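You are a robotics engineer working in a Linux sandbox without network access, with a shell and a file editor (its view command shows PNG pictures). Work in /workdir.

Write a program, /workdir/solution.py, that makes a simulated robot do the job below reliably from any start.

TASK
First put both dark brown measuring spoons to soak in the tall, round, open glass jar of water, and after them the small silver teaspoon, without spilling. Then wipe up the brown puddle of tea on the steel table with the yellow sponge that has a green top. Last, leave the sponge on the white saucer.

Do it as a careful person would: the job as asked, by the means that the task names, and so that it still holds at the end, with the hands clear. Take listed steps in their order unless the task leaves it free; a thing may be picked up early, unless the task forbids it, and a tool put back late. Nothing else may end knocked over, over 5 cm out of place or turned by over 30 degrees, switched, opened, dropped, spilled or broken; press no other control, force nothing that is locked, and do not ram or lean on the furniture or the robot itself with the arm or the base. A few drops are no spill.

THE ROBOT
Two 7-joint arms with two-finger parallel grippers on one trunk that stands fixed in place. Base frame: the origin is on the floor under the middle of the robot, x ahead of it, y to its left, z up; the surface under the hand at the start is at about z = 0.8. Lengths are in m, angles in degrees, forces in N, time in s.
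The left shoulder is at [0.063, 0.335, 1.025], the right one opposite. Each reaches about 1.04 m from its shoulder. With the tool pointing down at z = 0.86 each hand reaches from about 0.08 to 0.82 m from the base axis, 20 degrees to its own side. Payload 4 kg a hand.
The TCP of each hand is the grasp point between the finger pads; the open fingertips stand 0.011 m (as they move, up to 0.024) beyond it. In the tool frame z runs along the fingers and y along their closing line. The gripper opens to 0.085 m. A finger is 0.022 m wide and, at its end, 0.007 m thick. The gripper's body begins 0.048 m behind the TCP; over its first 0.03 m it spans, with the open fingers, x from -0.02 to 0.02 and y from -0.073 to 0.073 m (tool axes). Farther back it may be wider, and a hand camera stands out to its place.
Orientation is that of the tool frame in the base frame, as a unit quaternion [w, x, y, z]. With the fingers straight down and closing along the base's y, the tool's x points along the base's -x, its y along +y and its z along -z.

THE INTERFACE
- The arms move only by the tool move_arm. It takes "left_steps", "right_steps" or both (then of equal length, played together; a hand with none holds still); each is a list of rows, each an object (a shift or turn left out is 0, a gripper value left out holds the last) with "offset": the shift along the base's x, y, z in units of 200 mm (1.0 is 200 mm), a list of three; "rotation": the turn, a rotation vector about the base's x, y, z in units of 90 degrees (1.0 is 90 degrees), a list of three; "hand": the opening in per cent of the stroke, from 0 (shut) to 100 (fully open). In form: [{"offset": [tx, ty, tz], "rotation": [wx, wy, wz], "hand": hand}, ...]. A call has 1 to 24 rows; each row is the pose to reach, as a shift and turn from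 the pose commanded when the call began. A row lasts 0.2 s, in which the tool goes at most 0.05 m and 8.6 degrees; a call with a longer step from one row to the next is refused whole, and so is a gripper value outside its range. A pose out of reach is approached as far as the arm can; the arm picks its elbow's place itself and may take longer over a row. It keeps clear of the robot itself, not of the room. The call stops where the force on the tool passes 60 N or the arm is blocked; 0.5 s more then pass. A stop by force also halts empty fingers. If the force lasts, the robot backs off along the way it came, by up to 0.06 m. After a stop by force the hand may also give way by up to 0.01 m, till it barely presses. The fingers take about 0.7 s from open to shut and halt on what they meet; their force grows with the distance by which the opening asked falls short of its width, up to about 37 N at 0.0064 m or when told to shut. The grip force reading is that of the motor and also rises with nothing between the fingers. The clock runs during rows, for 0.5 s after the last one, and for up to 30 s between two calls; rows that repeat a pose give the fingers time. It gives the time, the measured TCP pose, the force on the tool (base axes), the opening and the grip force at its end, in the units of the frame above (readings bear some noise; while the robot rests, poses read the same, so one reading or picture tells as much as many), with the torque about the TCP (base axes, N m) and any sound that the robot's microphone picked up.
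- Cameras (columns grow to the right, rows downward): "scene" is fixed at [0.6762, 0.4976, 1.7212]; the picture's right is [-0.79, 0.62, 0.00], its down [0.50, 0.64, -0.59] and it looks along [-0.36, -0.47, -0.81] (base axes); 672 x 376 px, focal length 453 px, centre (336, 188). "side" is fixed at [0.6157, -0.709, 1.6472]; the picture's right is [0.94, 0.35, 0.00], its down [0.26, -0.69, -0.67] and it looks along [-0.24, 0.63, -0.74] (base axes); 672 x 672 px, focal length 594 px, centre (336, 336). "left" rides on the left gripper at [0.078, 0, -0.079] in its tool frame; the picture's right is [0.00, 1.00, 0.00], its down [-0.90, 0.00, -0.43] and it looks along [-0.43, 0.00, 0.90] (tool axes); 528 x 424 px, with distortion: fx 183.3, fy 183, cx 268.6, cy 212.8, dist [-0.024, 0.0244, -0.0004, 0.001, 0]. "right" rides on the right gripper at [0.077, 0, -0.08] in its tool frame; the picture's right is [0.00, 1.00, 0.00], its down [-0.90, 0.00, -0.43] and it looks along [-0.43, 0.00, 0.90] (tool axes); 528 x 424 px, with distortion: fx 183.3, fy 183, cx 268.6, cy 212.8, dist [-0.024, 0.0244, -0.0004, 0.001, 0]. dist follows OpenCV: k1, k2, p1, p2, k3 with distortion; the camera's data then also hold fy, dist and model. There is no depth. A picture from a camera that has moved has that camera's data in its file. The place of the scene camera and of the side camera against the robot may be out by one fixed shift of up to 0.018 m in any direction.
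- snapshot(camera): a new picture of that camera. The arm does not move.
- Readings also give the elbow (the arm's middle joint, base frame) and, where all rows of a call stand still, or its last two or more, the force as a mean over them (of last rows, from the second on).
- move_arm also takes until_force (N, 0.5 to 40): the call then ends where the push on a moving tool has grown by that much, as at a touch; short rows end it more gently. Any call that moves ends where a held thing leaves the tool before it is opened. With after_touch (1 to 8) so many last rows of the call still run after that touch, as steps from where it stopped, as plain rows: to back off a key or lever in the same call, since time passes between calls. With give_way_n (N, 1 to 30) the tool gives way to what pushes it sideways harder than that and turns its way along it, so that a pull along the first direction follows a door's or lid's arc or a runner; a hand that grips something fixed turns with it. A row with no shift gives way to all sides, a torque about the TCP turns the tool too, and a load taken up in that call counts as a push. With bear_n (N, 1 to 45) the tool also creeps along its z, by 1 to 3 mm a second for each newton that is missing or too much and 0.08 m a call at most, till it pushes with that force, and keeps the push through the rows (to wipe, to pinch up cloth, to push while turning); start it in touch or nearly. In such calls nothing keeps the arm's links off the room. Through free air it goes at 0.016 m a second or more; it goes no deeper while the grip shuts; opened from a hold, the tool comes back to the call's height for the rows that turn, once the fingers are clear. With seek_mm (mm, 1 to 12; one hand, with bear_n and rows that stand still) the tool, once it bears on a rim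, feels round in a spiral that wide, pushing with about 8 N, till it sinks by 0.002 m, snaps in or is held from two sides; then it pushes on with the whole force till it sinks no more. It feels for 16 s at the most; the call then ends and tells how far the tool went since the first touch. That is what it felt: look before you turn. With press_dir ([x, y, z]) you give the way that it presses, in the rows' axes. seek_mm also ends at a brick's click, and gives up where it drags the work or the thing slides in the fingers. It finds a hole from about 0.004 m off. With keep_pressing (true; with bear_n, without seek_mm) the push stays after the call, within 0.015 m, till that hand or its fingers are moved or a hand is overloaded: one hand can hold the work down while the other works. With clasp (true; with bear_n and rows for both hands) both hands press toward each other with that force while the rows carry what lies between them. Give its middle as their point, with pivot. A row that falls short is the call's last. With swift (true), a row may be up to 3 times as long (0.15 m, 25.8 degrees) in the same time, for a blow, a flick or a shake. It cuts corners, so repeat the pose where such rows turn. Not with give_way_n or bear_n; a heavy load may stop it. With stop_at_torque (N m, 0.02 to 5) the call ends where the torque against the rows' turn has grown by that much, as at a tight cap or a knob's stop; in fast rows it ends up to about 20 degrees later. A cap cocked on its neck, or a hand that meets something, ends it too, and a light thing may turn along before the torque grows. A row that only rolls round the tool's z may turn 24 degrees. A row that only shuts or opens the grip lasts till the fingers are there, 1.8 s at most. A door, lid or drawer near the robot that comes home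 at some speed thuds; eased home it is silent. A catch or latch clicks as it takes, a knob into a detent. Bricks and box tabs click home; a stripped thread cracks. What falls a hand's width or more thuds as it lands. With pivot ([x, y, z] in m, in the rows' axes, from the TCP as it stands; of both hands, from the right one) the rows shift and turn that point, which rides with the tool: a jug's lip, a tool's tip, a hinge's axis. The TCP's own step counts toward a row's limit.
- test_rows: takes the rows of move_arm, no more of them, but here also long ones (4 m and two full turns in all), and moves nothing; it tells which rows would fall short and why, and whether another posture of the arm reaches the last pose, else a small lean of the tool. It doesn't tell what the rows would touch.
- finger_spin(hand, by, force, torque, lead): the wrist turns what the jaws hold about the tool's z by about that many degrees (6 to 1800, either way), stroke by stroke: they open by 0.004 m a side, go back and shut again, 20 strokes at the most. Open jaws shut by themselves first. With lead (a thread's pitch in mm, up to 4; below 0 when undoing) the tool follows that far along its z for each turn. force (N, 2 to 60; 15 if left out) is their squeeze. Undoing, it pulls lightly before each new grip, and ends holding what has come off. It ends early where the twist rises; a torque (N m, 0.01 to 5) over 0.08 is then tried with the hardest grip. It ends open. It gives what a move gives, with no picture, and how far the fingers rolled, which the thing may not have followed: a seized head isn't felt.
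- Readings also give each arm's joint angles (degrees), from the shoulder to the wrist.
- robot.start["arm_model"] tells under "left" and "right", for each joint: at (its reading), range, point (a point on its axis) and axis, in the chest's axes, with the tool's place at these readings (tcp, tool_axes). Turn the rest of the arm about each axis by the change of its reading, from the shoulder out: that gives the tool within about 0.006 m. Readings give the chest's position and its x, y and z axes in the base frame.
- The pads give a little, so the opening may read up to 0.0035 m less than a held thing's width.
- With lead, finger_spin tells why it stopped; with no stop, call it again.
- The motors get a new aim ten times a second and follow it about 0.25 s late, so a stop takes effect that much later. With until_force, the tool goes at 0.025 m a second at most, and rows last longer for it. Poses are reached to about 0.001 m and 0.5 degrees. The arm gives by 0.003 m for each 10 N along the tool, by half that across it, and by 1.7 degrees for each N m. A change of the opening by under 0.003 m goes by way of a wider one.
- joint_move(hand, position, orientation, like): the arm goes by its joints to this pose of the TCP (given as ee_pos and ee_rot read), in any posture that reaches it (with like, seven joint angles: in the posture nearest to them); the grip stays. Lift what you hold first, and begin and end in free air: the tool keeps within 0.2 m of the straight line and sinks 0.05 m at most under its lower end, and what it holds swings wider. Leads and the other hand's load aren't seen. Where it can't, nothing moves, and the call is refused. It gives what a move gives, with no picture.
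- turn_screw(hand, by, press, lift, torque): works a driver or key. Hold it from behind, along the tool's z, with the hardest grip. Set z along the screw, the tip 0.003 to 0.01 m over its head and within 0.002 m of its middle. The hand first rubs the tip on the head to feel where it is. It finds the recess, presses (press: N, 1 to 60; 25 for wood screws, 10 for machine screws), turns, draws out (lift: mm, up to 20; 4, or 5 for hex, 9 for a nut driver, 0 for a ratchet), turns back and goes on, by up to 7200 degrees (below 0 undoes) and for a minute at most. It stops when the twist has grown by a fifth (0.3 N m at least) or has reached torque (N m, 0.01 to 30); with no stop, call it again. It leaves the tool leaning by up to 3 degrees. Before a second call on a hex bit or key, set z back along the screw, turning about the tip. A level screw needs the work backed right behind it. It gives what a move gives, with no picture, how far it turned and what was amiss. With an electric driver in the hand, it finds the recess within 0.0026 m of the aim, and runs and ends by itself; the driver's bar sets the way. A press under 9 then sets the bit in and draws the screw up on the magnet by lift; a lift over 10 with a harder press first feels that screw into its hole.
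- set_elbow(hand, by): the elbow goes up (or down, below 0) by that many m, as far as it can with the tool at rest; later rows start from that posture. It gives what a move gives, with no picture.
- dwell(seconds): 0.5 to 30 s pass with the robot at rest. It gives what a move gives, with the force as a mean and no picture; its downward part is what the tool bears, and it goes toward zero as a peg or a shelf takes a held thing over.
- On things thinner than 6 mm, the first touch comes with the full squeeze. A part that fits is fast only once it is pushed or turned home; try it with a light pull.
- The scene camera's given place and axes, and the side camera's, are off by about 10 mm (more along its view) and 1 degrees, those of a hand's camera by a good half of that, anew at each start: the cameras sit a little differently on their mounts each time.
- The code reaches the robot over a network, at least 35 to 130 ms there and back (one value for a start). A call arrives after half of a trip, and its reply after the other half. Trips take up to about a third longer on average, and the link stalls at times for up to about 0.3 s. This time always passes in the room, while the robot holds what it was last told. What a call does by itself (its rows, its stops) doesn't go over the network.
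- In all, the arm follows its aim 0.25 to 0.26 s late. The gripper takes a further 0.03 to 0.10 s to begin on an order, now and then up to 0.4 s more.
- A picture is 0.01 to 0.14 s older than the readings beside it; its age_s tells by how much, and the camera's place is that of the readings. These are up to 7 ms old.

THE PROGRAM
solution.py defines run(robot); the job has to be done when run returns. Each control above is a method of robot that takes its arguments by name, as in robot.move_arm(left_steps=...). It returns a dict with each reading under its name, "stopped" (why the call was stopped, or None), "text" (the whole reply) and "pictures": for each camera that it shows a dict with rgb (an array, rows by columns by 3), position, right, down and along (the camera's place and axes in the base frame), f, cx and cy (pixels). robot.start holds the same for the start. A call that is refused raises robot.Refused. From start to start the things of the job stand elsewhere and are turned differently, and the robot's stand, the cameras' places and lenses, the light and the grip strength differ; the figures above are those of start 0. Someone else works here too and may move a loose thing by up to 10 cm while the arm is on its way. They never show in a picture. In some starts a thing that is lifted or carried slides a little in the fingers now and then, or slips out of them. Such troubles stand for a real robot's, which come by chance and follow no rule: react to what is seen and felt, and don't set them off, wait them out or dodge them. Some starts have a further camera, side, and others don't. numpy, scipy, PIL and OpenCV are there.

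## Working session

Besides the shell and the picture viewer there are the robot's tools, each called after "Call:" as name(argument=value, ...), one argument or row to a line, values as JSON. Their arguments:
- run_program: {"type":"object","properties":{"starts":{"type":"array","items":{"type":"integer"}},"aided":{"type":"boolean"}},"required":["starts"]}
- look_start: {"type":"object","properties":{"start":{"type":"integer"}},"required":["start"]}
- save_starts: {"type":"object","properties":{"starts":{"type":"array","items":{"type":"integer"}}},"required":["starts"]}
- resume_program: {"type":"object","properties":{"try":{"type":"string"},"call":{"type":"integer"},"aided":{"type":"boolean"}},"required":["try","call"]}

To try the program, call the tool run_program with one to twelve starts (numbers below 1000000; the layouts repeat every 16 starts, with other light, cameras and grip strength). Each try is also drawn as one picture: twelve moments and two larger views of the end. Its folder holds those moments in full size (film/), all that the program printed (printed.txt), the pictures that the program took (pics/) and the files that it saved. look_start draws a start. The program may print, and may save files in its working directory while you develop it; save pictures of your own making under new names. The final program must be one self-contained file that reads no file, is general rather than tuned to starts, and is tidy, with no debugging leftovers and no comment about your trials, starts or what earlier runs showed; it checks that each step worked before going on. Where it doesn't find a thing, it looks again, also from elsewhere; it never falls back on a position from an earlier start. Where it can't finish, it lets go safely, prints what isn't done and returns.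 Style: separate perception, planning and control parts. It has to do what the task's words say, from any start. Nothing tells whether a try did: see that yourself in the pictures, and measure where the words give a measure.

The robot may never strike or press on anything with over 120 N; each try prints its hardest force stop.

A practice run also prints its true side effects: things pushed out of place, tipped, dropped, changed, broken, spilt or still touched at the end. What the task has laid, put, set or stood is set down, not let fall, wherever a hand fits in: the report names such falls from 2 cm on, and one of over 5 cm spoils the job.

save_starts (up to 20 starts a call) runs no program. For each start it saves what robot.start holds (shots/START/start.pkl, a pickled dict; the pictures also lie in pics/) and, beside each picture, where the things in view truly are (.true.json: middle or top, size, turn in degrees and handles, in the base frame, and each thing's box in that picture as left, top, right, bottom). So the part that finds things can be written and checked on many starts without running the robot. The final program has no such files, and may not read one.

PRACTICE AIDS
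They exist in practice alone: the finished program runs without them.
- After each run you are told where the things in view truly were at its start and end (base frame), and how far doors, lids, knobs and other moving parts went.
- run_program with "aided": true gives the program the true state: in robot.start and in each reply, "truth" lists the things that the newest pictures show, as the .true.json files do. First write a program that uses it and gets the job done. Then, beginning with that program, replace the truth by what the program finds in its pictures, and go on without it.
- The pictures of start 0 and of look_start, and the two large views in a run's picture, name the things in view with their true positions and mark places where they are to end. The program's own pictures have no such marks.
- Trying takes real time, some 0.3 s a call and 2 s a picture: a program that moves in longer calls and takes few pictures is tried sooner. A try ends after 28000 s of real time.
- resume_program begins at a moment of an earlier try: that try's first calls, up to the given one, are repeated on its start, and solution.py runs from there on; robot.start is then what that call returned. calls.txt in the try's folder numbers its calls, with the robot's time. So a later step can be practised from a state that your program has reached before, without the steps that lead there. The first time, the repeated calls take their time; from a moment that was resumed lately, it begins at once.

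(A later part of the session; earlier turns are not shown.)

```bash
cd /workdir; wc -l src/*.py; cat mk.sh; cat src/f_job.py
```

```text
   236 src/a_head.py
   147 src/b_kin.py
   559 src/c_see.py
   509 src/d_plan.py
   139 src/e_ctl.py
   428 src/f_job.py
   113 src/x_aided.py
    34 src/x_collect.py
    30 src/x_drag.py
    17 src/x_drop.py
    23 src/x_elbow.py
    29 src/x_grip.py
    16 src/x_resume.py
    36 src/x_slant.py
    71 src/x_spy.py
  2387 total
#!/bin/sh
cd /workdir/src && cat a_head.py b_kin.py c_see.py d_plan.py e_ctl.py f_job.py $1 > ../solution.py && python -c "import ast;ast.parse(open('/workdir/solution.py').read())"


# ======================================================================================
# The job
# ======================================================================================

SPOONS_TO_SOAK = {MEASURING_SPOON: 2, TEASPOON: 1}
WIPING_FORCE = 6.0
ABOVE_SPONGE = -0.28

# Poses (x, y, z, yaw, pitch) from which the hand cameras see the table; the sets are used in turn.
SURVEYS = (
    {"right": ((0.45, -0.22, 1.12, -60, 0), (0.58, -0.10, 1.10, -180, -10), (0.40, -0.36, 1.10, -180, 0)),
     "left": ((0.45, 0.25, 1.12, 60, 0), (0.60, 0.22, 1.10, 180, -10), (0.36, 0.12, 1.10, 180, 0),
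              (0.38, 0.42, 1.10, 180, 0))},
    {"right": ((0.55, -0.36, 1.11, -150, 0), (0.56, -0.02, 1.11, -220, 0), (0.34, -0.12, 1.10, -150, 0)),
     "left": ((0.56, 0.42, 1.11, 150, 0), (0.58, 0.08, 1.11, 220, 0), (0.44, 0.18, 1.10, 270, 0),
              (0.32, 0.28, 1.10, 150, 0))},
)


def needed(thing, trouble):
    if thing is None:
        raise Setback(trouble)
    return thing


class Job:
    """The left hand does the spoons and the right hand the sponge. Each step can be run again after a setback."""

    def __init__(self, robot):
        self.robot = robot
        self.left, self.right = self.arms = Arm(robot, "left"), Arm(robot, "right")
        self.scene = Scene()
        self.soaking = {kind.name: 0 for kind in SPOONS_TO_SOAK}
        self.last_load, self.last_tried = {}, None
        self.surveys = itertools.cycle(SURVEYS)
        self.sidesteps = (0.012 * np.append(heading(angle), 0) for angle in itertools.count(0, 137))

    # ---- Getting about ----

    def space(self, arm, *handled):
        other = self.right if arm is self.left else self.left
        return Space(self.scene, arm.side, other.line, arm.load and arm.load.points, handled)

    def cruise(self, arm):
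        return LOW_CRUISE if arm is self.right and arm.load else HIGH_CRUISE

    def go(self, arm, way, opening=None):
        arm.move(needed(way, f"the {arm.side} hand has no free way"), opening=opening)
        if not arm.load and arm.pose[2] > HANDLES_TOP_Z + 0.07:
            arm.straighten()

    def travel(self, arm, goal, *handled, opening=None):
        self.go(arm, self.space(arm, *handled).route(arm.pose, goal, arm.body, self.cruise(arm)), opening)

    def park(self, arm):
        outward = -MIRROR[arm.side]
        goal = np.array([0.45, 0.42 * outward, 1.13, outward * np.clip(outward * arm.pose[3], 60, 270), 0, 0])
        if not arm.is_at(goal, 0.06, 15):
            self.travel(arm, goal)

    def go_to_look(self, arm, targets, spots, liked_yaw=None, opening=None):
        self.go(arm, way_to_look(self.space(arm), arm.pose, arm.body, self.cruise(arm), targets, spots, liked_yaw,
                                 lowest=-0.15 if arm.load else -0.55), opening)

    def look(self, arm, targets, spots, **options):
        """A view of the targets from near the first good spot, never twice from the very same place."""
        self.go_to_look(arm, targets, spots + next(self.sidesteps), **options)
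        return arm.view().down_to(ABOVE_SPONGE) if arm.load else arm.view()

    def look_down_on(self, arm, middle, radius, heights=(0.24, 0.3), **options):
        outward = bearing(middle - shoulder(arm.side)[:2])
        return self.look(arm, ring(middle, radius, TABLE_Z), spots_over(middle, heights, outward), **options)

    def look_from_both_sides(self, arm, targets, heights, **options):
        """Two views, from a little to the left and to the right of the targets."""
        middle = targets[:, :2].mean(0)
        outward = bearing(middle - shoulder(arm.side)[:2])
        return [self.look(arm, targets, spots_over(middle + aside * heading(outward + 90), heights, outward), **options)
                for aside in (0.045, -0.045)]

    # ---- Finding the things ----

    def sweep(self):
        """Views of the whole table, for each arm."""
        views = {arm: [] for arm in self.arms}
        survey = next(self.surveys)
        for arm in (self.right, self.left):
            for pose in np.pad(survey[arm.side], ((0, 0), (0, 1))):
                with contextlib.suppress(Setback):
                    self.go(arm, self.space(arm).route(arm.pose, pose, hand_points(FULL_OPENING), HIGH_CRUISE), FULL_OPENING)
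                    views[arm].append(arm.view())
            self.park(arm)
        return views

    def get_bearings(self):
        """The first look at the table, which also calibrates the hand cameras."""
        first = {arm: View(self.robot.start["pictures"][arm.side], arm.pose, arm.mount) for arm in self.arms}
        calibrations = {arm: Calibration([first[arm], *views]) for arm, views in self.sweep().items()}

        def all_views():
            return [view.with_mount(camera.mount) for camera in calibrations.values() for view in camera.views]

        landmarks = find_landmarks(all_views())
        for arm, camera in calibrations.items():
            camera.refine(landmarks)
            arm.mount = camera.mount
        self.find_things(all_views())

    def find_things(self, views):
        scene = self.scene
        if (jar := find_jar(views, TABLE_GRID, scene.jar)) is not None:
            scene.jar = jar
        if (saucer := find_saucer(views, TABLE_GRID)) is not None:
            scene.saucer = saucer
        scene.sponge = find_sponge(views, TABLE_GRID, scene.saucer) or scene.sponge
        scene.spoons, scene.guesses = [], scene.spoons
        guesses = []
        for kind in SPOONS_TO_SOAK:
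            if count := self.still_to_soak(kind):
                for rank, (sure, spoon) in enumerate(possible_spoons(views, kind, TABLE_GRID, count, scene)[:count + 2]):
                    (scene.spoons if sure >= 1 and rank < count else guesses).append(spoon)
        scene.guesses = guesses
        if scene.puddle is None:
            scene.puddle = scene.tea = find_puddle(views, scene.sponge)
        scene.note_open_ground()
        if scene.open_ground and not self.last_load:
            scene.front_x = min(x for x, _ in scene.open_ground)

    def look_into_jar(self):
        """Two views from over the jar, which tell where it is and how the measuring spoons stand in it."""
        scene, jar = self.scene, needed(self.scene.jar, "the jar is not found")
        targets = np.vstack([ring(jar, JAR_RADIUS, TABLE_Z), [[*jar, JAR_RIM_Z]]])
        views = self.look_from_both_sides(self.left, targets, (0.37, 0.41), liked_yaw=180)
        scene.jar = needed(find_jar(views, grid_round(jar, 0.17), jar), "the jar is not where it was")
        scene.standing = find_standing(views, scene.jar)
        return views

    # ---- The spoons ----

    def still_to_soak(self, kind):
        return SPOONS_TO_SOAK[kind] - self.soaking[kind.name]

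    def soak_spoons(self):
        """Sees to it that all spoons soak in the jar, one kind after the other."""
        needed(self.scene.jar, "the jar is not found")
        if self.last_load:
            self.look_into_jar()
        for kind in SPOONS_TO_SOAK:
            while self.still_to_soak(kind):
                if spoon := self.look_for_spoon(kind):
                    self.dip_spoon(self.pick_spoon(kind, spoon))
                elif not self.fell_into_jar(kind):
                    raise Setback(f"no {kind.name} is found")
                self.soaking[kind.name] += 1
                self.check_spoons_soak()

    def fell_into_jar(self, kind):
        """For a spoon that is not found on the table: it was last held over the jar and, unless silver, shows in it."""
        if kind.name not in self.last_load:
            return False
        pose = self.last_load[kind.name].last_pose
        lost_over_jar = distance(pose, self.scene.jar) < 0.8 * kind.length and pose[2] > JAR_RIM_Z - 0.03
        return lost_over_jar and (not kind.dark or len(self.scene.standing) > self.soaking[kind.name])

    def check_spoons_soak(self):
        """Each spoon that was put in has to be seen in the jar, or else nowhere round it."""
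        scene = self.scene
        self.park(self.right)
        views = self.look_into_jar()
        for kind in SPOONS_TO_SOAK:
            if self.soaking[kind.name] > (len(scene.standing) if kind.dark else 0):
                known = scene.lying(kind)
                seen = find_spoons(views, kind, grid_round(scene.jar, 0.24), len(known) + 1, scene)
                if any(all(distance(spoon.middle, other.middle) > 0.02 for other in known) for spoon in seen):
                    self.soaking[kind.name] -= 1
                    raise Setback(f"a {kind.name} did not stay in the jar")

    def look_for_spoon(self, kind):
        """Looks at the known spoons, where the hand last had one, and at the guesses.

        The spoons come from left to right, but one that has just been tried in vain comes last.
        """
        places = sorted(self.scene.lying(kind), key=lambda spoon: (spoon.lies_like(self.last_tried), -spoon.middle[1]))
        if load := self.last_load.get(kind.name):
            places.append(Spoon(kind, load.last_pose[:2], load.last_pose[3] + 180))
        for place in places + of_kind(kind, self.scene.guesses):
            with contextlib.suppress(Setback):
                return self.look_at_spoon(kind, place)
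        return None

    def look_at_spoon(self, kind, spoon):
        """The spoon of this kind that now lies nearest to the given one, seen from close by."""
        views = self.look_from_both_sides(self.left, np.array([spoon.point(0), spoon.point(kind.length)]), (0.24, 0.3),
                                          liked_yaw=(spoon.angle + 180) % 360)
        seen = find_spoons(views, kind, grid_round(spoon.middle, 0.22), self.still_to_soak(kind), self.scene)
        self.scene.update_spoons(seen)
        return needed(best_of((-distance(other.middle, spoon.middle), other) for other in seen),
                      f"the {kind.name} is not where it was")

    def pick_spoon(self, kind, spoon):
        """A spoon that touches another thing, or that the hand can't get at, is first dragged into the open.

        The later tries are less choosy, and the last one goes by touch alone.
        """
        arm, self.last_tried = self.left, spoon
        for tries_left in (3, 2, 1, 0):
            space = self.space(arm, spoon)
            grasp = spoon_grasp(space, spoon)
            tangled = tries_left > 1 and space.gap_to_things(spoon.points()) < 0
            if (grasp is None or tangled) and (drag := plan_drag(space, spoon)):
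                self.drag(spoon, *drag)
            elif (self.reach_down(spoon, needed(grasp, f"the hand can't get at the {kind.name}"))
                  and (not tries_left or spoon_between_fingers(arm.view(), spoon))):
                return self.pinch(spoon, grasp)
            else:
                arm.rise(0.05)
            spoon = self.look_at_spoon(kind, spoon)
        raise Setback(f"the fingers don't get round the {kind.name}")

    def drag(self, spoon, grasp, shift):
        arm = self.left
        if self.reach_down(spoon, grasp, tolerance=0.002 if grasp.opening else 0.005):
            self.shut_fingers()
            arm.move(shifted(arm.pose, *shift), step=0.006)
            arm.set_opening(grasp.opening)
            spoon.middle = spoon.middle + shift
        arm.rise(0.05)

    def reach_down(self, spoon, grasp, tolerance=0.002):
        """Lowers the fingertips till they touch; False if the hand lands on something too early."""
        arm = self.left
        self.travel(arm, grasp.above(0.07), spoon, opening=grasp.opening)
        arm.trim(grasp.above(0.07))
        if not arm.touch(grasp.above(0.005), 0.005):
            arm.touch(grasp.above(-0.005), 0.001)
        arrived = arm.pose[2] < grasp.pose[2] + tolerance
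        if not arrived:
            self.note_bump(arm)
        return arrived

    def note_bump(self, arm):
        """A hand that was stopped at the border of the open ground keeps farther from it from now on."""
        gap = self.space(arm).gap_to_clutter(placed(arm.pose, arm.body))
        if gap < 0.015:
            self.scene.least_clutter_gap = max(self.scene.least_clutter_gap, gap + 0.008)

    def shut_fingers(self):
        """The tips reach farther as they shut, so the hand first gives them room."""
        self.left.move(shifted(self.left.pose, dz=0.0008), step=0.002)
        self.left.set_opening(0)

    def pinch(self, spoon, grasp):
        arm, kind = self.left, spoon.kind
        self.shut_fingers()
        if not THINNEST_HANDLE < arm.opening < kind.width(kind.grip_at) + 0.004:
            arm.set_opening(grasp.opening)
            raise Setback(f"the fingers missed the {kind.name}")
        hold = Hold.taken(spoon, grasp.pose)
        arm.load = self.last_load[kind.name] = Load(hold.points(), grasp, arm.pose)
        self.scene.spoons.remove(spoon)
        return hold

    def carry_spoon(self, goal):
        arm = self.left
        lifted = at_height(arm.pose, max(arm.pose[2], LOW_CRUISE))
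        route = needed(carrying_route(self.space(arm), lifted, goal, arm.body), "the spoon has no way to the jar")
        arm.move(lifted, step=0.015)
        arm.move(route)
        arm.trim(goal)

    def jar_has_moved(self, may_be_hidden=False):
        jar, view = self.scene.jar, self.right.view()
        if still_there(view, WATER_OUTLINE, np.append(jar, 0), 0.006):
            return False
        found = find_jar([view], grid_round(jar, 0.17), jar)
        self.scene.jar = jar if found is None and may_be_hidden else needed(found, "the jar is not where it was")
        return distance(jar, self.scene.jar) > 0.005

    def dip_spoon(self, hold):
        """Lowers the spoon into the jar, bowl first and as far as the hand fits, and lets go there.

        The right camera watches the jar, which the left one can't see meanwhile.
        """
        arm, yaw, blocked = self.left, None, []
        for _ in range(8):
            dip = needed(plan_dip(self.space(arm, self.scene.jar), hold, yaw, blocked), "the spoon has no way into the jar")
            yaw = dip.release[3]
            self.carry_spoon(dip.over)
            self.go_to_look(self.right, ring(self.scene.jar, 0.08, WATER_Z), spots_beside_jar(self.scene.jar, yaw))
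            jar_moved = self.jar_has_moved()
            planned, hold = hold, needed(find_hold(arm.view(), hold, arm.opening), "the spoon is not seen in the fingers")
            arm.load.points = hold.points()
            if jar_moved or np.linalg.norm(hold.bowl - planned.bowl) > 0.003:
                continue
            arm.touch(dip.release, 0.005)
            short = arm.pose[2] - dip.release[2]
            if short > 0.01 and dip.bowl_z + short > WATER_Z - 0.015:
                blocked.append(dip.spot)
            elif not self.jar_has_moved(may_be_hidden=True):
                arm.let_go(release_opening(hold))
                return arm.rise(0.08)
            arm.move(dip.over, step=0.015)
        raise Setback("the spoon does not go down into the jar")

    # ---- The sponge ----

    def pick_sponge(self, tea=None):
        """A sponge that lies askew never quite fits its outline from close by, so the last try does without that."""
        arm, scene = self.right, self.scene
        self.park(self.left)
        sponge = needed(scene.sponge, "the sponge is not found")
        for by_touch_alone in (False, False, True):
            view = self.look_down_on(arm, sponge.middle, 0.055, opening=FULL_OPENING)
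            sponge = scene.sponge = needed(find_sponge([view], grid_round(sponge.middle, 0.19), scene.saucer),
                                           "the sponge is not where it was")
            handled = (sponge, scene.saucer) if sponge.raised else (sponge,)
            grasp = needed(sponge_grasp(self.space(arm, *handled), sponge, tea), "the hand can't get at the sponge")
            self.travel(arm, grasp.above(0.045), *handled)
            seen = still_there(arm.view().down_to(0.4), SPONGE_OUTLINES[sponge.bottom_z], sponge.place, 0.006)
            if (seen or by_touch_alone) and not arm.touch(grasp.pose, 0.005):
                arm.set_opening(SPONGE_SQUEEZE)
                arm.load, scene.sponge = Load(sponge_points(), grasp, arm.pose), None
                arm.rise(0.04)
                return self.check_sponge_held()
            arm.move(grasp.above(0.06), step=0.015)
        raise Setback("the fingers don't get round the sponge")

    def check_sponge_held(self):
        if not sponge_in_fingers(self.right.view()):
            raise Setback("the sponge does not sit well in the fingers")

    def wipe_up(self):
        arm, scene = self.right, self.scene
        puddle = needed(scene.puddle, "the puddle is not found")
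        if not arm.load:
            self.pick_sponge(scene.tea)
        for _ in range(3):
            self.wipe(needed(wiping_strokes(self.space(arm), scene.tea, arm.pose[3], arm.load.grasp.pose[4]),
                             "there is no room to wipe"))
            views = self.look_from_both_sides(arm, ring(puddle.mean(0), 0.05, TABLE_Z), (0.25, 0.3))
            scene.tea = find_tea_left(views, puddle)
            if not len(scene.tea):
                return
        raise Setback("tea is still left on the table")

    def wipe(self, strokes):
        arm = self.right
        self.travel(arm, shifted(strokes[0], dz=0.035))
        if not arm.touch(shifted(strokes[0], dz=-0.006), 0.003):
            raise Setback("the sponge did not meet the table")
        arm.move(shifted(strokes[1:], dz=arm.pose[2] - strokes[0, 2]), step=0.01, bear_n=WIPING_FORCE)
        arm.rise(0.05)
        self.check_sponge_held()

    def leave_sponge_on_saucer(self):
        arm, scene = self.right, self.scene
        needed(scene.saucer, "the saucer is not found")
        if not arm.load:
            self.pick_sponge()
        for _ in range(3):
            view = self.look_down_on(arm, scene.saucer, 0.06, heights=(0.27, 0.32))
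            scene.saucer = needed(find_saucer([view], grid_round(scene.saucer, 0.2)), "the saucer is not where it was")
            grasp = needed(saucer_grasp(self.space(arm, scene.saucer), arm.pose[3], arm.load.grasp.pose[4]),
                           "the hand can't get over the saucer")
            self.travel(arm, grasp.above(0.045), scene.saucer)
            if still_there(arm.view().down_to(ABOVE_SPONGE), SAUCER_OUTLINE, np.append(scene.saucer, 0), 0.009):
                self.set_down(arm, grasp)
                return self.check_sponge_on_saucer()
        raise Setback("the saucer is not under the sponge")

    def check_sponge_on_saucer(self):
        scene = self.scene
        views, grid = [self.look_down_on(self.right, scene.saucer, SAUCER_RADIUS)], grid_round(scene.saucer, 0.2)
        scene.saucer = needed(find_saucer(views, grid), "the saucer is not where it was")
        scene.sponge = needed(find_sponge(views, grid, scene.saucer), "the sponge is not seen on the saucer")
        if distance(scene.sponge.middle, scene.saucer) > 0.022:
            raise Setback("the sponge is off the saucer's middle")

    # ---- Setting down, and starting over ----

    def set_down(self, arm, grasp):
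        """Lowers what the hand holds till it rests, and only then opens."""
        arm.touch(grasp.above(-0.015), 0.003, force=2.0)
        arm.move(shifted(arm.pose, dz=0.0012), step=0.002)
        arm.let_go(grasp.opening)
        arm.rise(0.06)

    def clear_hands(self):
        """Puts back what a hand holds, and takes both hands away from the table."""
        for arm in (self.right, self.left):
            with contextlib.suppress(Setback):
                arm.rise(height_to_get_clear(arm.pose, arm.body, self.scene.jar))
                if arm.load:
                    self.travel(arm, arm.load.grasp.above(0.05))
                    self.set_down(arm, arm.load.grasp)
            for _ in range(2):
                with contextlib.suppress(Setback):
                    self.park(arm)

    def persist(self, step, tries):
        """Runs a step; after a setback it looks the table over and runs it again. True once it has worked.

        A fit or a plan that breaks down on what the pictures show counts as a setback too.
        """
        for attempt in range(tries):
            try:
                if attempt:
                    self.clear_hands()
                    self.find_things([view for views in self.sweep().values() for view in views])
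                step()
                return True
            except (Setback, IndexError, ValueError) as setback:
                print(f"Setback: {setback}.")
        self.clear_hands()
        return False


def run(robot):
    job = Job(robot)
    steps = (("find the things", job.get_bearings, 2),
             ("put all the spoons to soak", job.soak_spoons, 14),
             ("wipe up the tea", job.wipe_up, 7),
             ("leave the sponge on the saucer", job.leave_sponge_on_saucer, 7))
    not_done = [name for name, step, tries in steps if not job.persist(step, tries)]
    job.clear_hands()
    print("Not done: " + "; ".join(not_done) + "." if not_done else "The job is done.")
```

```bash
cd /workdir; cat src/d_plan.py
```

```text
# ======================================================================================
# Planning
# ======================================================================================

CLUTTER_HEIGHT, BACK_CLUTTER_HEIGHT = 0.105, 0.28
HIGH_CRUISE, LOW_CRUISE = TABLE_Z + 0.23, TABLE_Z + 0.08
EDGE_MARGIN, BOUNCE, BOUNCE_TOWARD_HANDLE = 0.075, 0.45, 0.4
FINGER_WIDTH = 0.022
TOP_GRASP_RATING = 3
SPONGE_SQUEEZE = 0.047


def fingertip_z(opening):
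    """How far the fingertips stand beyond the TCP."""
    return float(np.interp(opening, [0, 0.02, 0.03, 0.05, 0.07, 0.085], [0.024, 0.0237, 0.0232, 0.021, 0.0165, 0.011]))


def cross_section(x_low, x_high, y_half, z, spacing=0.012):
    """Points round a rectangular cross-section of the hand."""
    xs = np.linspace(x_low, x_high, 2 + int((x_high - x_low) / spacing))
    ys = np.linspace(-y_half, y_half, 2 + int(2 * y_half / spacing))
    return [(x, y, z) for x in xs for y in ys if x in (x_low, x_high) or abs(y) == y_half]


def hand_points(opening):
    """Points on the skin of the hand and the wrist, in the tool frame."""
    tip, half = fingertip_z(opening), opening / 2
    points = []
    for back in np.linspace(0, 0.0375, 7):
        points += cross_section(-0.011, 0.011, half + 0.0075, tip - back, 0.03)
    for back, depth, width in ((0.042, 0.0135, half + 0.02), (0.046, 0.0135, half + 0.028), (0.051, 0.0135, half + 0.031),
                               (0.056, 0.019, half + 0.035), (0.066, 0.019, 0.044 + 0.4 * opening),
                               (0.077, 0.019, 0.054 + 0.3 * opening), (0.088, 0.02, 0.063 + 0.2 * opening)):
        points += cross_section(-depth, depth, width, tip - back)
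    points += cross_section(-0.02, 0.02, 0.07, -0.075) + cross_section(-0.038, 0.038, 0.04, -0.075, 0.02)
    for z in (-0.087, -0.105, -0.125):
        points += cross_section(-0.057, 0.102, 0.025, z, 0.02) + cross_section(-0.03, 0.03, 0.045, z, 0.02)
    for z in (-0.14, -0.175):
        points += cross_section(-0.04, 0.083, 0.05, z, 0.025)
    for z in np.arange(-0.2, -0.37, -0.04):
        points += [(*(0.047 * heading(angle)), z) for angle in range(0, 360, 45)]
    return np.array(points)


def block_distance(sideways, above):
    """Distance from an upright block, given those from its side and from its top."""
    return np.hypot(np.maximum(sideways, 0), np.maximum(above, 0)) + np.minimum(np.maximum(sideways, above), 0)


class Space:
    """The room that one hand may move in. load has points on what it holds; handled things are no obstacles."""

    def __init__(self, scene, side, other_arm, load, handled):
        self.scene, self.side, self.other_arm, self.load, self.handled = scene, side, other_arm, load, handled
        self.blocks = [block[1:] for block in scene.blocks() if all(block[0] is not thing for thing in handled)]
        self.blocks += [(np.zeros(2), np.zeros(2), 0.04, 2.0)]
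        self.blocks += [(shoulder(s)[:2], shoulder(s)[:2], 0.06, 1.1) for s in MIRROR]
        ground = np.array(scene.open_ground + [np.array([x, y]) for x in (-0.3, 0.2) for y in (-0.45, 0.45)])
        self.ground_edges, self.back_x = ConvexHull(ground).equations, ground[:, 0].max()

    def handling(self, thing):
        return Space(self.scene, self.side, self.other_arm, self.load, (*self.handled, thing))

    def gaps_to_things(self, points):
        gaps = [block_distance(segment_distance(points[..., :2], a, b) - radius, points[..., 2] - top).min()
                for a, b, radius, top in self.blocks]
        return gaps + [segment_distance(points, a, b).min() - 0.1 for a, b in itertools.pairwise(self.other_arm)]

    def gap_to_things(self, points):
        return min(self.gaps_to_things(points))

    def gap_to_clutter(self, points, axis=None):
        inside = -(points[..., :2] @ self.ground_edges[:, :2].T + self.ground_edges[:, 2]).max(-1)
        height = points[..., 2] - TABLE_Z
        return np.minimum(block_distance(inside, height - CLUTTER_HEIGHT),
                          block_distance(self.back_x + 0.05 - points[..., 0], height - BACK_CLUTTER_HEIGHT)).min(axis)

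    def gaps(self, poses, body):
        """The least gap to each thing, to the clutter and to the table."""
        points = placed(poses, body)
        return np.array([*self.gaps_to_things(points), self.gap_to_clutter(points), points[..., 2].min() - TABLE_Z])

    def overhangs(self, poses, bounce=BOUNCE):
        """How far a held thing may get past the table's front edge if it slips; bounce is per metre of fall."""
        if self.load is None:
            return np.zeros(len(poses))
        x, _, z = placed(poses, self.load.mean(0)[None])[:, 0].T
        return np.maximum(self.scene.front_x + EDGE_MARGIN + bounce * (z - TABLE_Z) - x, 0)

    def free_test(self, start, goal, body):
        """A function that tells whether a way keeps clear, over the table and within the joints' ranges.

        Where the start or the goal is tight, the way may be as tight.
        """
        most_overhang = self.overhangs([start, goal]).max() + 0.08
        least_margin = min(0.0, joint_margin(self.side, start) - 2, joint_margin(self.side, goal) - 2)
        least_gaps = np.minimum(0.025, np.minimum(self.gaps(start, body), self.gaps(goal, body)) - 0.003)

        def free(*waypoints):
            path = sample_path(waypoints)
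            return (joint_margin(self.side, path) >= least_margin and self.overhangs(path).max() <= most_overhang
                    and all((self.gaps(poses, body) >= least_gaps).all() for poses in (path[::4], path)))

        return free

    def route(self, start, goal, body, cruise):
        """Free waypoints from start to goal, or None."""
        if joint_margin(self.side, goal) < -2:
            return None
        free = self.free_test(start, goal, body)
        plain = (waypoints for waypoints in plain_routes(start, goal, cruise) if free(start, *waypoints))
        return next(plain, None) or winding_route(start, goal, free)


def plain_routes(start, goal, cruise):
    """Straight there, or up, across and down: first at the cruising height, then at others."""
    if distance(start, goal) < 0.15 or min(start[2], goal[2]) >= cruise:
        yield [goal]
    heights = [TABLE_Z + height for height in (0.08, 0.14, 0.23, 0.28, 0.33)]
    for height in sorted(heights, key=lambda height: abs(height - cruise) + (height < cruise)):
        up, over = at_height(start, max(height, start[2])), at_height(goal, max(height, goal[2]))
        for first in (shifted(up, *(share * (goal - start)[:2])) for share in (0.3, 0, 0.6)):
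            yield [first, over, goal]
            for shift, yaw, tilt in ((0.4, 1, 0), (0.4, 0.5, 0), (0.4, 0.5, 1), (0.4, 0, 1), (1, 1, 0)):
                yield [first, first + (over - first) * [shift, shift, tilt, yaw, tilt, tilt], over, goal]


def winding_route(start, goal, free):
    """Grows a tree of free moves from each end till the two meet; None if they don't."""
    def apart(a, b):
        return path_lengths([a, b], 0.1, 40)[-1]

    def nearest(tree, pose):
        return min(tree, key=lambda branch: apart(branch[-1], pose))

    random, trees = np.random.default_rng(0), ([[start]], [[goal]])
    for grown, spread in zip(itertools.cycle((0, 1)), np.linspace(0.12, 0.4, 900)):
        aim = start + (goal - start) * random.random(6) + random.normal(size=6) * [spread, spread, spread / 2, 30, 12, 0]
        branch = nearest(trees[grown], aim)
        branch = [*branch, branch[-1] + (aim - branch[-1]) / max(apart(branch[-1], aim), 1)]
        if free(*branch[-2:]):
            trees[grown].append(branch)
            other = nearest(trees[1 - grown], branch[-1])
            if free(branch[-1], other[-1]):
                return straightened(other + branch[::-1] if grown else branch + other[::-1], free)
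    return None


def straightened(poses, free):
    """The waypoints after the first pose, without those that can be cut off."""
    last = next(i for i in range(len(poses) - 1, 0, -1) if i == 1 or free(poses[0], poses[i]))
    return [poses[last]] + (straightened(poses[last:], free) if last < len(poses) - 1 else [])


def carrying_risk(space, waypoints, body):
    """Grows with how long a spoon is carried high, and near the table's edge, the jar, the clutter or a joint's limit."""
    lengths = path_lengths(waypoints, 0.02, 6.0)
    path = poses_along(waypoints, lengths, np.arange(0.025, 1, 0.05) * lengths[-1])
    points = placed(path, body[::3])
    to_jar = block_distance(distance(points, space.scene.jar) - JAR_RADIUS, points[..., 2] - HANDLES_TOP_Z).min(1)
    bounce = BOUNCE + BOUNCE_TOWARD_HANDLE * np.maximum(-heading(path[:, 3])[:, 0], 0)
    risks = [path[:, 2] - TABLE_Z - 0.11, 8 * space.overhangs(path, bounce), 20 * (0.055 - to_jar),
             20 * (0.04 - space.gap_to_clutter(points, axis=1)), (12 - joint_margins(space.side, path)) / 20]
    return lengths[-1] * (0.11 + np.maximum(risks, 0).sum(0).mean())


def carrying_route(space, start, goal, body):
    """A free route for a held spoon, bent bit by bit toward less risk; or None."""
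    route = space.route(start, goal, body, HIGH_CRUISE)
    if route is None or len(route) == 1:
        return route
    free, random = space.free_test(start, goal, body), np.random.default_rng(0)
    way = sample_path([start, *route], 0.4, 120)
    for i in random.integers(1, len(way) - 1, 1200):
        corner, bent = way[i - 1:i + 2], way[i - 1:i + 2].copy()
        bent[1] += random.normal(size=6) * random.random() * [0.04, 0.04, 0.04, 15, 10, 0]
        if carrying_risk(space, bent, body) < carrying_risk(space, corner, body) - 0.01 and free(*bent):
            way[i] = bent[1]
    return way[1:]


def height_to_get_clear(pose, body, jar):
    """How far a hand has to go straight up before it may travel: off the table, and right out of the jar."""
    points = placed(pose, body)[0]
    in_jar = [] if jar is None else points[distance(points, jar) < JAR_RADIUS, 2]
    return max([0.04 * (pose[2] < HANDLES_TOP_Z + 0.1), *(HANDLES_TOP_Z + 0.03 - z for z in in_jar)])


def all_yaws(side):
    return -MIRROR[side] * np.arange(-30, 391, 15)


def yaw_turns(side, yaw):
    """The unwrapped values of a yaw that this arm's wrist may take."""
    first = yaw % 360 - 360 * (side == "right")
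    return [value for value in (first - 360, first, first + 360) if -90 < -MIRROR[side] * value < 450]


def way_to_look(space, start, body, cruise, targets, spots, liked_yaw=None, lowest=-0.55):
    """The way to a pose with the camera at one of the spots (best first) and the targets in clear view.

    lowest tells how far toward the fingers the view is free, as a slope against the tool's z.
    """
    yaws, pitches = np.meshgrid(all_yaws(space.side), [0, -12, 12, -25, 25, -38, 38, 50])
    poses = np.zeros((yaws.size, 6))
    poses[:, 3], poses[:, 4] = yaws.ravel(), pitches.ravel()
    axes = tool_axes(poses)
    turning = np.abs(poses[:, 3] - (start[3] if liked_yaw is None else liked_yaw)) / 90 + np.abs(poses[:, 4]) / 30
    options = []
    for rank, spot in enumerate(spots):
        x, y, z = np.moveaxis((np.asarray(targets) - spot) @ axes, -1, 0)
        in_view = ((x < 0.36 * z) & (x > lowest * z) & (np.abs(y) < 0.9 * z)).all(1)
        poses[:, :3] = spot - axes @ CAMERA_IN_TOOL
        margins = joint_margins(space.side, poses)
        costs = rank / 2 + turning + np.maximum(15 - margins, 0) / 8
        options += [(costs[i], poses[i].copy()) for i in np.flatnonzero(in_view & (margins > 2))]
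    options.sort(key=lambda option: option[0])
    free = (pose for _, pose in options if space.gaps(pose, body).min() > 0.025)
    return next(filter(None, (space.route(start, pose, body, cruise) for pose in itertools.islice(free, 5))), None)


def spots_over(middle, heights, direction):
    return [np.array([*(middle[:2] + shift * heading(direction)), TABLE_Z + height])
            for shifts in ((0, 0.03, -0.03, 0.07, -0.07), (-0.11, -0.15)) for height in heights for shift in shifts]


def spots_beside_jar(jar, dip_yaw):
    """Places from which the right camera sees the water past the left hand."""
    sides = bearing(shoulder("right")[:2] - jar) + np.array([40, 15, 65, -10, -35, 85])
    sides = sorted(sides, key=lambda side: -min(abs(wrap(side - dip_yaw - 180)), 70))
    return [np.array([*(jar + reach * heading(side)), z])
            for side in sides for reach, z in ((0.2, 1.2), (0.26, 1.22), (0.33, 1.25))]


@dataclass
class Grasp:
    """The pose at which the fingers shut, and their opening on the way down."""
    pose: np.ndarray
    opening: float

    def above(self, height):
        return shifted(self.pose, dz=height)

    def moved(self, shift):
        return Grasp(shifted(self.pose, *shift), self.opening)


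def rate_grasp(space, grasp):
    """Up to TOP_GRASP_RATING; None if the hand can't get down there."""
    descent = np.array([grasp.above(height) for height in (0.06, 0.03, 0.0)])
    margin = joint_margin(space.side, descent)
    if margin < -2:
        return None
    points = placed(descent, hand_points(grasp.opening))
    to_things, to_clutter = space.gap_to_things(points), space.gap_to_clutter(points)
    if to_things < 0.003 or to_clutter < space.scene.least_clutter_gap:
        return None
    return min(margin, 10) / 10 + min(to_things, 0.02) / 0.01 + min(to_clutter, 0) / 0.015


def best_grasp(space, options, usable=lambda grasp: True):
    """The best usable one of (grasp, penalty) pairs, or None."""
    best, best_rating = None, -np.inf
    for grasp, penalty in sorted(options, key=lambda option: option[1]):
        if TOP_GRASP_RATING - penalty <= best_rating:
            break
        rating = rate_grasp(space, grasp)
        if rating is not None and rating - penalty > best_rating and usable(grasp):
            best, best_rating = grasp, rating - penalty
    return best


def both_ways(*sizes):
    return [0] + [sign * size for size in sizes for sign in (-1, 1)]


def tip_lift(pitch, roll, opening):
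    """How far the middle between the fingertips lies above their lowest corner."""
    return np.abs(np.sin(np.radians([pitch, roll]))) @ [FINGER_WIDTH / 2, opening / 2 + 0.0075]


def tips_grasp(tips, opening, yaw, pitch, roll):
    """The grasp that has the lowest corner of the fingertips as high as the given point, and their middle over it."""
    middle = tips + [0, 0, tip_lift(pitch, roll, opening)]
    return Grasp(pose_placing([0, 0, fingertip_z(opening)], middle, yaw, pitch, roll), opening)


def handle_grasps(space, spoon, places, turns, pitches):
    """(grasp, penalty) pairs with the fingers on both edges of the handle and their tips on the table."""
    over_table = [along for along in places if spoon.point(along)[0] > space.scene.front_x]
    for along, turned, pitch, roll in itertools.product(over_table, turns, pitches, both_ways(8, 16)):
        skew = abs(wrap(turned, 180))
        opening = spoon.kind.width(along) + 0.017 + FINGER_WIDTH * np.tan(np.radians(skew))
        if tip_lift(pitch if skew else 0, roll, opening) < spoon.kind.height(along) - 0.0015:
            for yaw in yaw_turns(space.side, spoon.angle + turned):
                yield tips_grasp(spoon.point(along), opening, yaw, pitch, roll), skew / 12 + abs(pitch) / 5 + abs(roll) / 3


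def bowl_hooks(space, spoon):
    """(grasp, penalty) pairs with the shut fingertips in the hollow of the bowl, if that faces up."""
    if spoon.kind.bowl_depth > 0:
        for yaw, pitch, roll in itertools.product(all_yaws(space.side), both_ways(15, 30), both_ways(15, 30)):
            yield (tips_grasp(spoon.point(spoon.kind.bowl_at, 0.005), 0.0, yaw, pitch, roll),
                   abs(wrap(yaw - spoon.angle, 180)) / 90 + abs(pitch) / 10 + abs(roll) / 10)


def spoon_grasp(space, spoon):
    """The grasp for a dip, with the bowl under the camera; skewed or slanted where the hand doesn't fit otherwise."""
    def room_to_turn(grasp):
        turned = placed(grasp.pose, Hold.taken(spoon, grasp.pose).points())
        return abs(wrap(grasp.pose[3] - spoon.angle, 180)) < 1 or space.gap_to_things(turned) > 0

    turns = [180 + skew for skew in both_ways(12, 24, 40)]
    return best_grasp(space, handle_grasps(space, spoon, [spoon.kind.grip_at], turns, both_ways(10, 20)), room_to_turn)


def shifts_into_the_open(space, spoon):
    """Shifts along the table that free a spoon without pushing anything else, the best first."""
    points, rated = spoon.points(), []
    least_gaps = np.minimum(space.gaps_to_things(points), 0.002) - 0.004
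    for reach, direction in itertools.product((0.04, 0.06, 0.09, 0.13), range(0, 360, 20)):
        shift = reach * heading(direction)
        way = points + np.linspace([0, 0, 0], [*shift, 0], 12)[:, None]
        room, to_edge = space.gap_to_things(way[-1]), way[-1, :, 0].min() - space.scene.front_x
        if room > 0.005 and to_edge > 0 and (space.gaps_to_things(way) >= least_gaps).all():
            rated.append((min(room, 0.06) + min(space.gap_to_clutter(way[-1]), to_edge, 0.08) - reach / 8, shift))
    return [shift for _, shift in sorted(rated, key=lambda entry: -entry[0])]


def plan_drag(space, spoon):
    """For a spoon that lies too near something: a grasp, and the shift by which it drags the spoon free; or None."""
    places = np.linspace(spoon.kind.handle[-2][0] - 0.01, 0.015, 5)
    options = [*bowl_hooks(space, spoon), *handle_grasps(space, spoon, places, (0, 180), both_ways(15, 30, 45))]
    options = [(grasp, penalty) for grasp, penalty in options if rate_grasp(space, grasp) is not None]
    for shift in shifts_into_the_open(space, spoon)[:20]:
        def can_follow(grasp):
            return all(rate_grasp(space, grasp.moved(share * shift)) is not None for share in (1, 0.75, 0.5, 0.25))

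        if (grasp := best_grasp(space, options, can_follow)) and spoon_grasp(space, spoon.moved(shift)):
            return grasp, shift
    return None


@dataclass
class Dip:
    """A spoon is lowered straight down to the release pose, where its bowl is over spot (from the jar's axis)."""
    release: np.ndarray
    spot: np.ndarray
    bowl_z: float

    def with_bowl_at(self, z):
        return shifted(self.release, dz=z - self.bowl_z)

    @property
    def over(self):
        return self.with_bowl_at(HANDLES_TOP_Z + 0.035)


def release_opening(hold):
    return hold.kind.width(hold.kind.grip_at) + 0.01


def dip_options(hold, hand):
    """Poses at yaw 0 that stand the spoon on the floor of a jar at the origin.

    With each go the height by which the hand has to stop short, and a rating.
    """
    steps = np.arange(-0.036, 0.037, 0.004)
    floor = JAR_FLOOR_Z + hold.kind.bowl_length / 2 - 0.002
    poses = np.array([pose_placing(hold.bowl, [x, y, floor], 0, hold.angle - lean, roll)
                      for x, y, lean, roll in itertools.product(steps, steps, (3, 8, 14, 20), (-8, 0, 8))])
    spoon = placed(poses, hold.points())
    from_wall = JAR_INNER_RADIUS - np.where(spoon[..., 2] < JAR_RIM_Z + 0.005, distance(spoon, (0, 0)), 0).max(1)
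    poses, from_wall = poses[from_wall > 0.003], from_wall[from_wall > 0.003]
    points = placed(poses, hand)
    from_rim = np.maximum(np.abs(distance(points, (0, 0)) - (JAR_RADIUS + JAR_INNER_RADIUS) / 2) - 0.0015, 0)
    needed = JAR_RIM_Z + np.sqrt(np.maximum(0.006**2 - from_rim**2, 0)) - points[..., 2]
    lifts = np.where(from_rim < 0.006, needed, 0).max(1).clip(0)
    lean = hold.angle - poses[:, 4]
    ratings = 700 * np.minimum(from_wall, 0.007) - 200 * lifts + lean / 8 - np.abs(poses[:, 5]) / 8
    fit = lifts + floor < JAR_RIM_Z - 0.015
    return poses[fit], lifts[fit], ratings[fit]


def clearance_from(standing):
    """A function that gives, for sets of points that come straight down, the least gap to the spoons in the jar."""
    low, step, gaps = np.array([-0.1, -0.1, TABLE_Z]), 0.002, np.ones((101, 101, 116), np.float32)
    for centre, radius in zip(*standing_spheres(standing)):
        x, y, z = (np.float32(cells * step + offset) for cells, offset in zip(np.indices(gaps.shape, sparse=True), low - centre))
        gaps = np.minimum(gaps, np.sqrt(x * x + y * y + np.maximum(z, 0) ** 2) - np.float32(radius))

    def least_gap(points):
        cells = np.moveaxis(np.round((points - low) / step).astype(int), -1, 0)
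        return gaps.ravel()[np.ravel_multi_index(cells, gaps.shape, mode="clip")].min(-1)

    return least_gap


def plan_dip(space, hold, liked_yaw=None, blocked=()):
    """The dip that keeps best clear of the jar, of the spoons in it and of the spots found blocked; or None.

    The spoon needs a free way right to the jar's floor, and its handle should not cross the others.
    """
    jar, standing, body = space.scene.jar, space.scene.standing, hand_points(release_opening(hold))
    poses, lifts, ratings = dip_options(hold, body)
    if not len(poses):
        return None
    spoon, handle = placed(poses, hold.points()), placed(poses, np.linspace(hold.end, hold.bowl, 12)[:7]) * [1, 1, 0]
    poses[:, 2] += lifts
    hand, bowls = placed(poses, body[body[:, 2] > -0.09]), placed(poses, hold.bowl[None])[:, 0]
    gap = clearance_from(standing)
    liked_yaw, pull = (280, 1 / 60) if liked_yaw is None else (liked_yaw, 1 / 12)
    rated = []
    for yaw in np.arange(180, 381, 10):
        about = turn(2, yaw)
        turned = np.column_stack([poses[:, :3] @ about.T + [*jar, 0], poses[:, 3] + yaw, poses[:, 4:]])
        raised = turned + np.outer(HANDLES_TOP_Z + 0.035 - bowls[:, 2], np.eye(6)[2])
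        margins = np.minimum(joint_margins(space.side, turned), joint_margins(space.side, raised))
        if margins.max() < 1:
            continue
        spots = (bowls @ about.T)[:, :2]
        total = (ratings + np.minimum(margins, 12) / 4 - pull * abs(yaw - liked_yaw)
                 + 1000 * np.minimum(gap(spoon @ about.T), 0.007) + 1500 * np.minimum(gap(hand @ about.T), 0.006)
                 + 250 * np.minimum(gap(handle @ about.T), 0.02)
                 - sum(600 * np.maximum(0.033 - distance(spots, bowl), 0) for bowl, _ in standing)
                 - sum(600 * np.maximum(0.025 - distance(spots, spot), 0) for spot in blocked))
        best = np.argmax(np.where(margins >= 1, total, -np.inf))
        dip = Dip(turned[best], spots[best], bowls[best, 2])
        points = placed(dip.release, body)
        if joint_margin(space.side, sample_path([dip.over, dip.release])) > 0 and space.gap_to_things(points) > 0.01:
            rated.append((total[best] + 500 * min(space.gap_to_clutter(points) - 0.01, 0), dip))
    return best_of(rated)


def sponge_pose(middle, yaw, pitch, roll=0, bottom_z=TABLE_Z):
    """The fingertips end a little above the sponge's underside."""
    tips = [*middle, bottom_z + 0.007 + 0.7 * tip_lift(pitch, roll, SPONGE_SQUEEZE)]
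    return pose_placing([0, 0, fingertip_z(SPONGE_SQUEEZE)], tips, yaw, pitch, roll)


def sponge_grasp(space, sponge, tea):
    """Across the sponge's width, at a slant that also lets it get at the tea and onto the saucer."""
    @functools.cache
    def share_wiped(pitch):
        if space.scene.saucer is not None and saucer_grasp(space.handling(space.scene.saucer), 0, pitch) is None:
            return 0
        strokes = None if tea is None else wiping_strokes(space, tea, 0, pitch)
        return 1 if tea is None else 0 if strokes is None else share_swept(strokes, tea)

    bottom_z = SAUCER_BED_Z + 0.005 if sponge.raised else TABLE_Z
    options = [(Grasp(sponge_pose(sponge.middle, yaw, pitch, roll, bottom_z), FULL_OPENING),
                abs(skew) / 12 + abs(pitch) / 6 + abs(roll) / 4)
               for flip, skew, pitch, roll in itertools.product((0, 180), both_ways(18), both_ways(12, 24), both_ways(8, 16))
               for yaw in yaw_turns(space.side, sponge.angle + flip + skew)]
    grasps = (best_grasp(space, options, lambda grasp: share_wiped(grasp.pose[4]) > least) for least in (0.96, 0.85, 0))
    return next(filter(None, grasps), None)


def sponge_points():
    """The outline of the held sponge, in the tool frame."""
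    return np.array(cross_section(-SPONGE_LENGTH / 2, SPONGE_LENGTH / 2, SPONGE_WIDTH / 2, 0.026, 0.02))


def share_swept(poses, tea):
    """How much of the tea, and of the thin film round it, comes under the sponge."""
    wet = tea[::1 + len(tea) // 100, None] + 0.015 * heading(np.arange(0, 360, 45))
    middles = placed(poses, sponge_points().mean(0)[None])[:, 0, :2]
    apart = np.abs((wet[..., None, :] - middles) @ turn(2, poses[0, 3])[:2, :2])
    return (apart < [SPONGE_LENGTH / 2, SPONGE_SQUEEZE / 2]).all(-1).any(-1).mean()


def pushed_clear(space, poses, body):
    """The poses, each shifted sideways as far as it takes to get past the things."""
    poses = poses.copy()
    for a, b, radius, top in 3 * space.blocks:
        points = placed(poses, body)
        gaps = block_distance(segment_distance(points[..., :2], a, b) - radius, points[..., 2] - top).min(1)
        poses[:, :2] += np.maximum(0.009 - gaps, 0)[:, None] * heading(bearing(poses[:, :2] - (a + b) / 2))
    return poses


def wiping_strokes(space, tea, start_yaw, pitch):
    """A path that takes the sponge, broadside on, over as much of the tea as it can and back; or None."""
    body = np.vstack([hand_points(SPONGE_WIDTH), sponge_points()])
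    rated = []
    for yaw in all_yaws(space.side):
        along, across = tea @ heading(yaw), tea @ heading(yaw + 90)
        low, high = along.min() + 0.027, along.max() - 0.027
        lanes = np.linspace(low, high, 2 + int((high - low) / 0.055)) if high > low else [(low + high) / 2]
        ends = np.array([across.min() - 0.02, across.max() + 0.02])
        straight = sample_path([sponge_pose(lane * heading(yaw) + end * heading(yaw + 90), yaw, pitch)
                                for i, lane in enumerate(lanes) for end in ends[::(-1) ** i]], 0.015)
        if joint_margins(space.side, straight).max() < 0:
            continue
        stroke = pushed_clear(space, straight, body)
        path = sample_path([shifted(stroke[0], dz=0.05), *stroke])
        margin, points, share = joint_margin(space.side, path), placed(path, body), share_swept(stroke, tea)
        gap = min(space.gap_to_things(points), 0.025 + 0.3 * space.gap_to_clutter(points))
        if margin > 0 and gap > 0.006 and share > 0:
            rating = 150 * share + 200 * min(gap, 0.025) + min(margin, 15) / 5 - abs(yaw - start_yaw) / 120
            rated.append((rating, np.vstack([stroke, stroke[-2::-1]])))
    return best_of(rated)


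def saucer_grasp(space, start_yaw, pitch):
    """The pose at which the held sponge lies in the middle of the saucer."""
    return best_grasp(space, [(Grasp(sponge_pose(space.scene.saucer, yaw, pitch, 0, SAUCER_BED_Z), FULL_OPENING),
                               abs(yaw - start_yaw) / 180) for yaw in all_yaws(space.side)])
```

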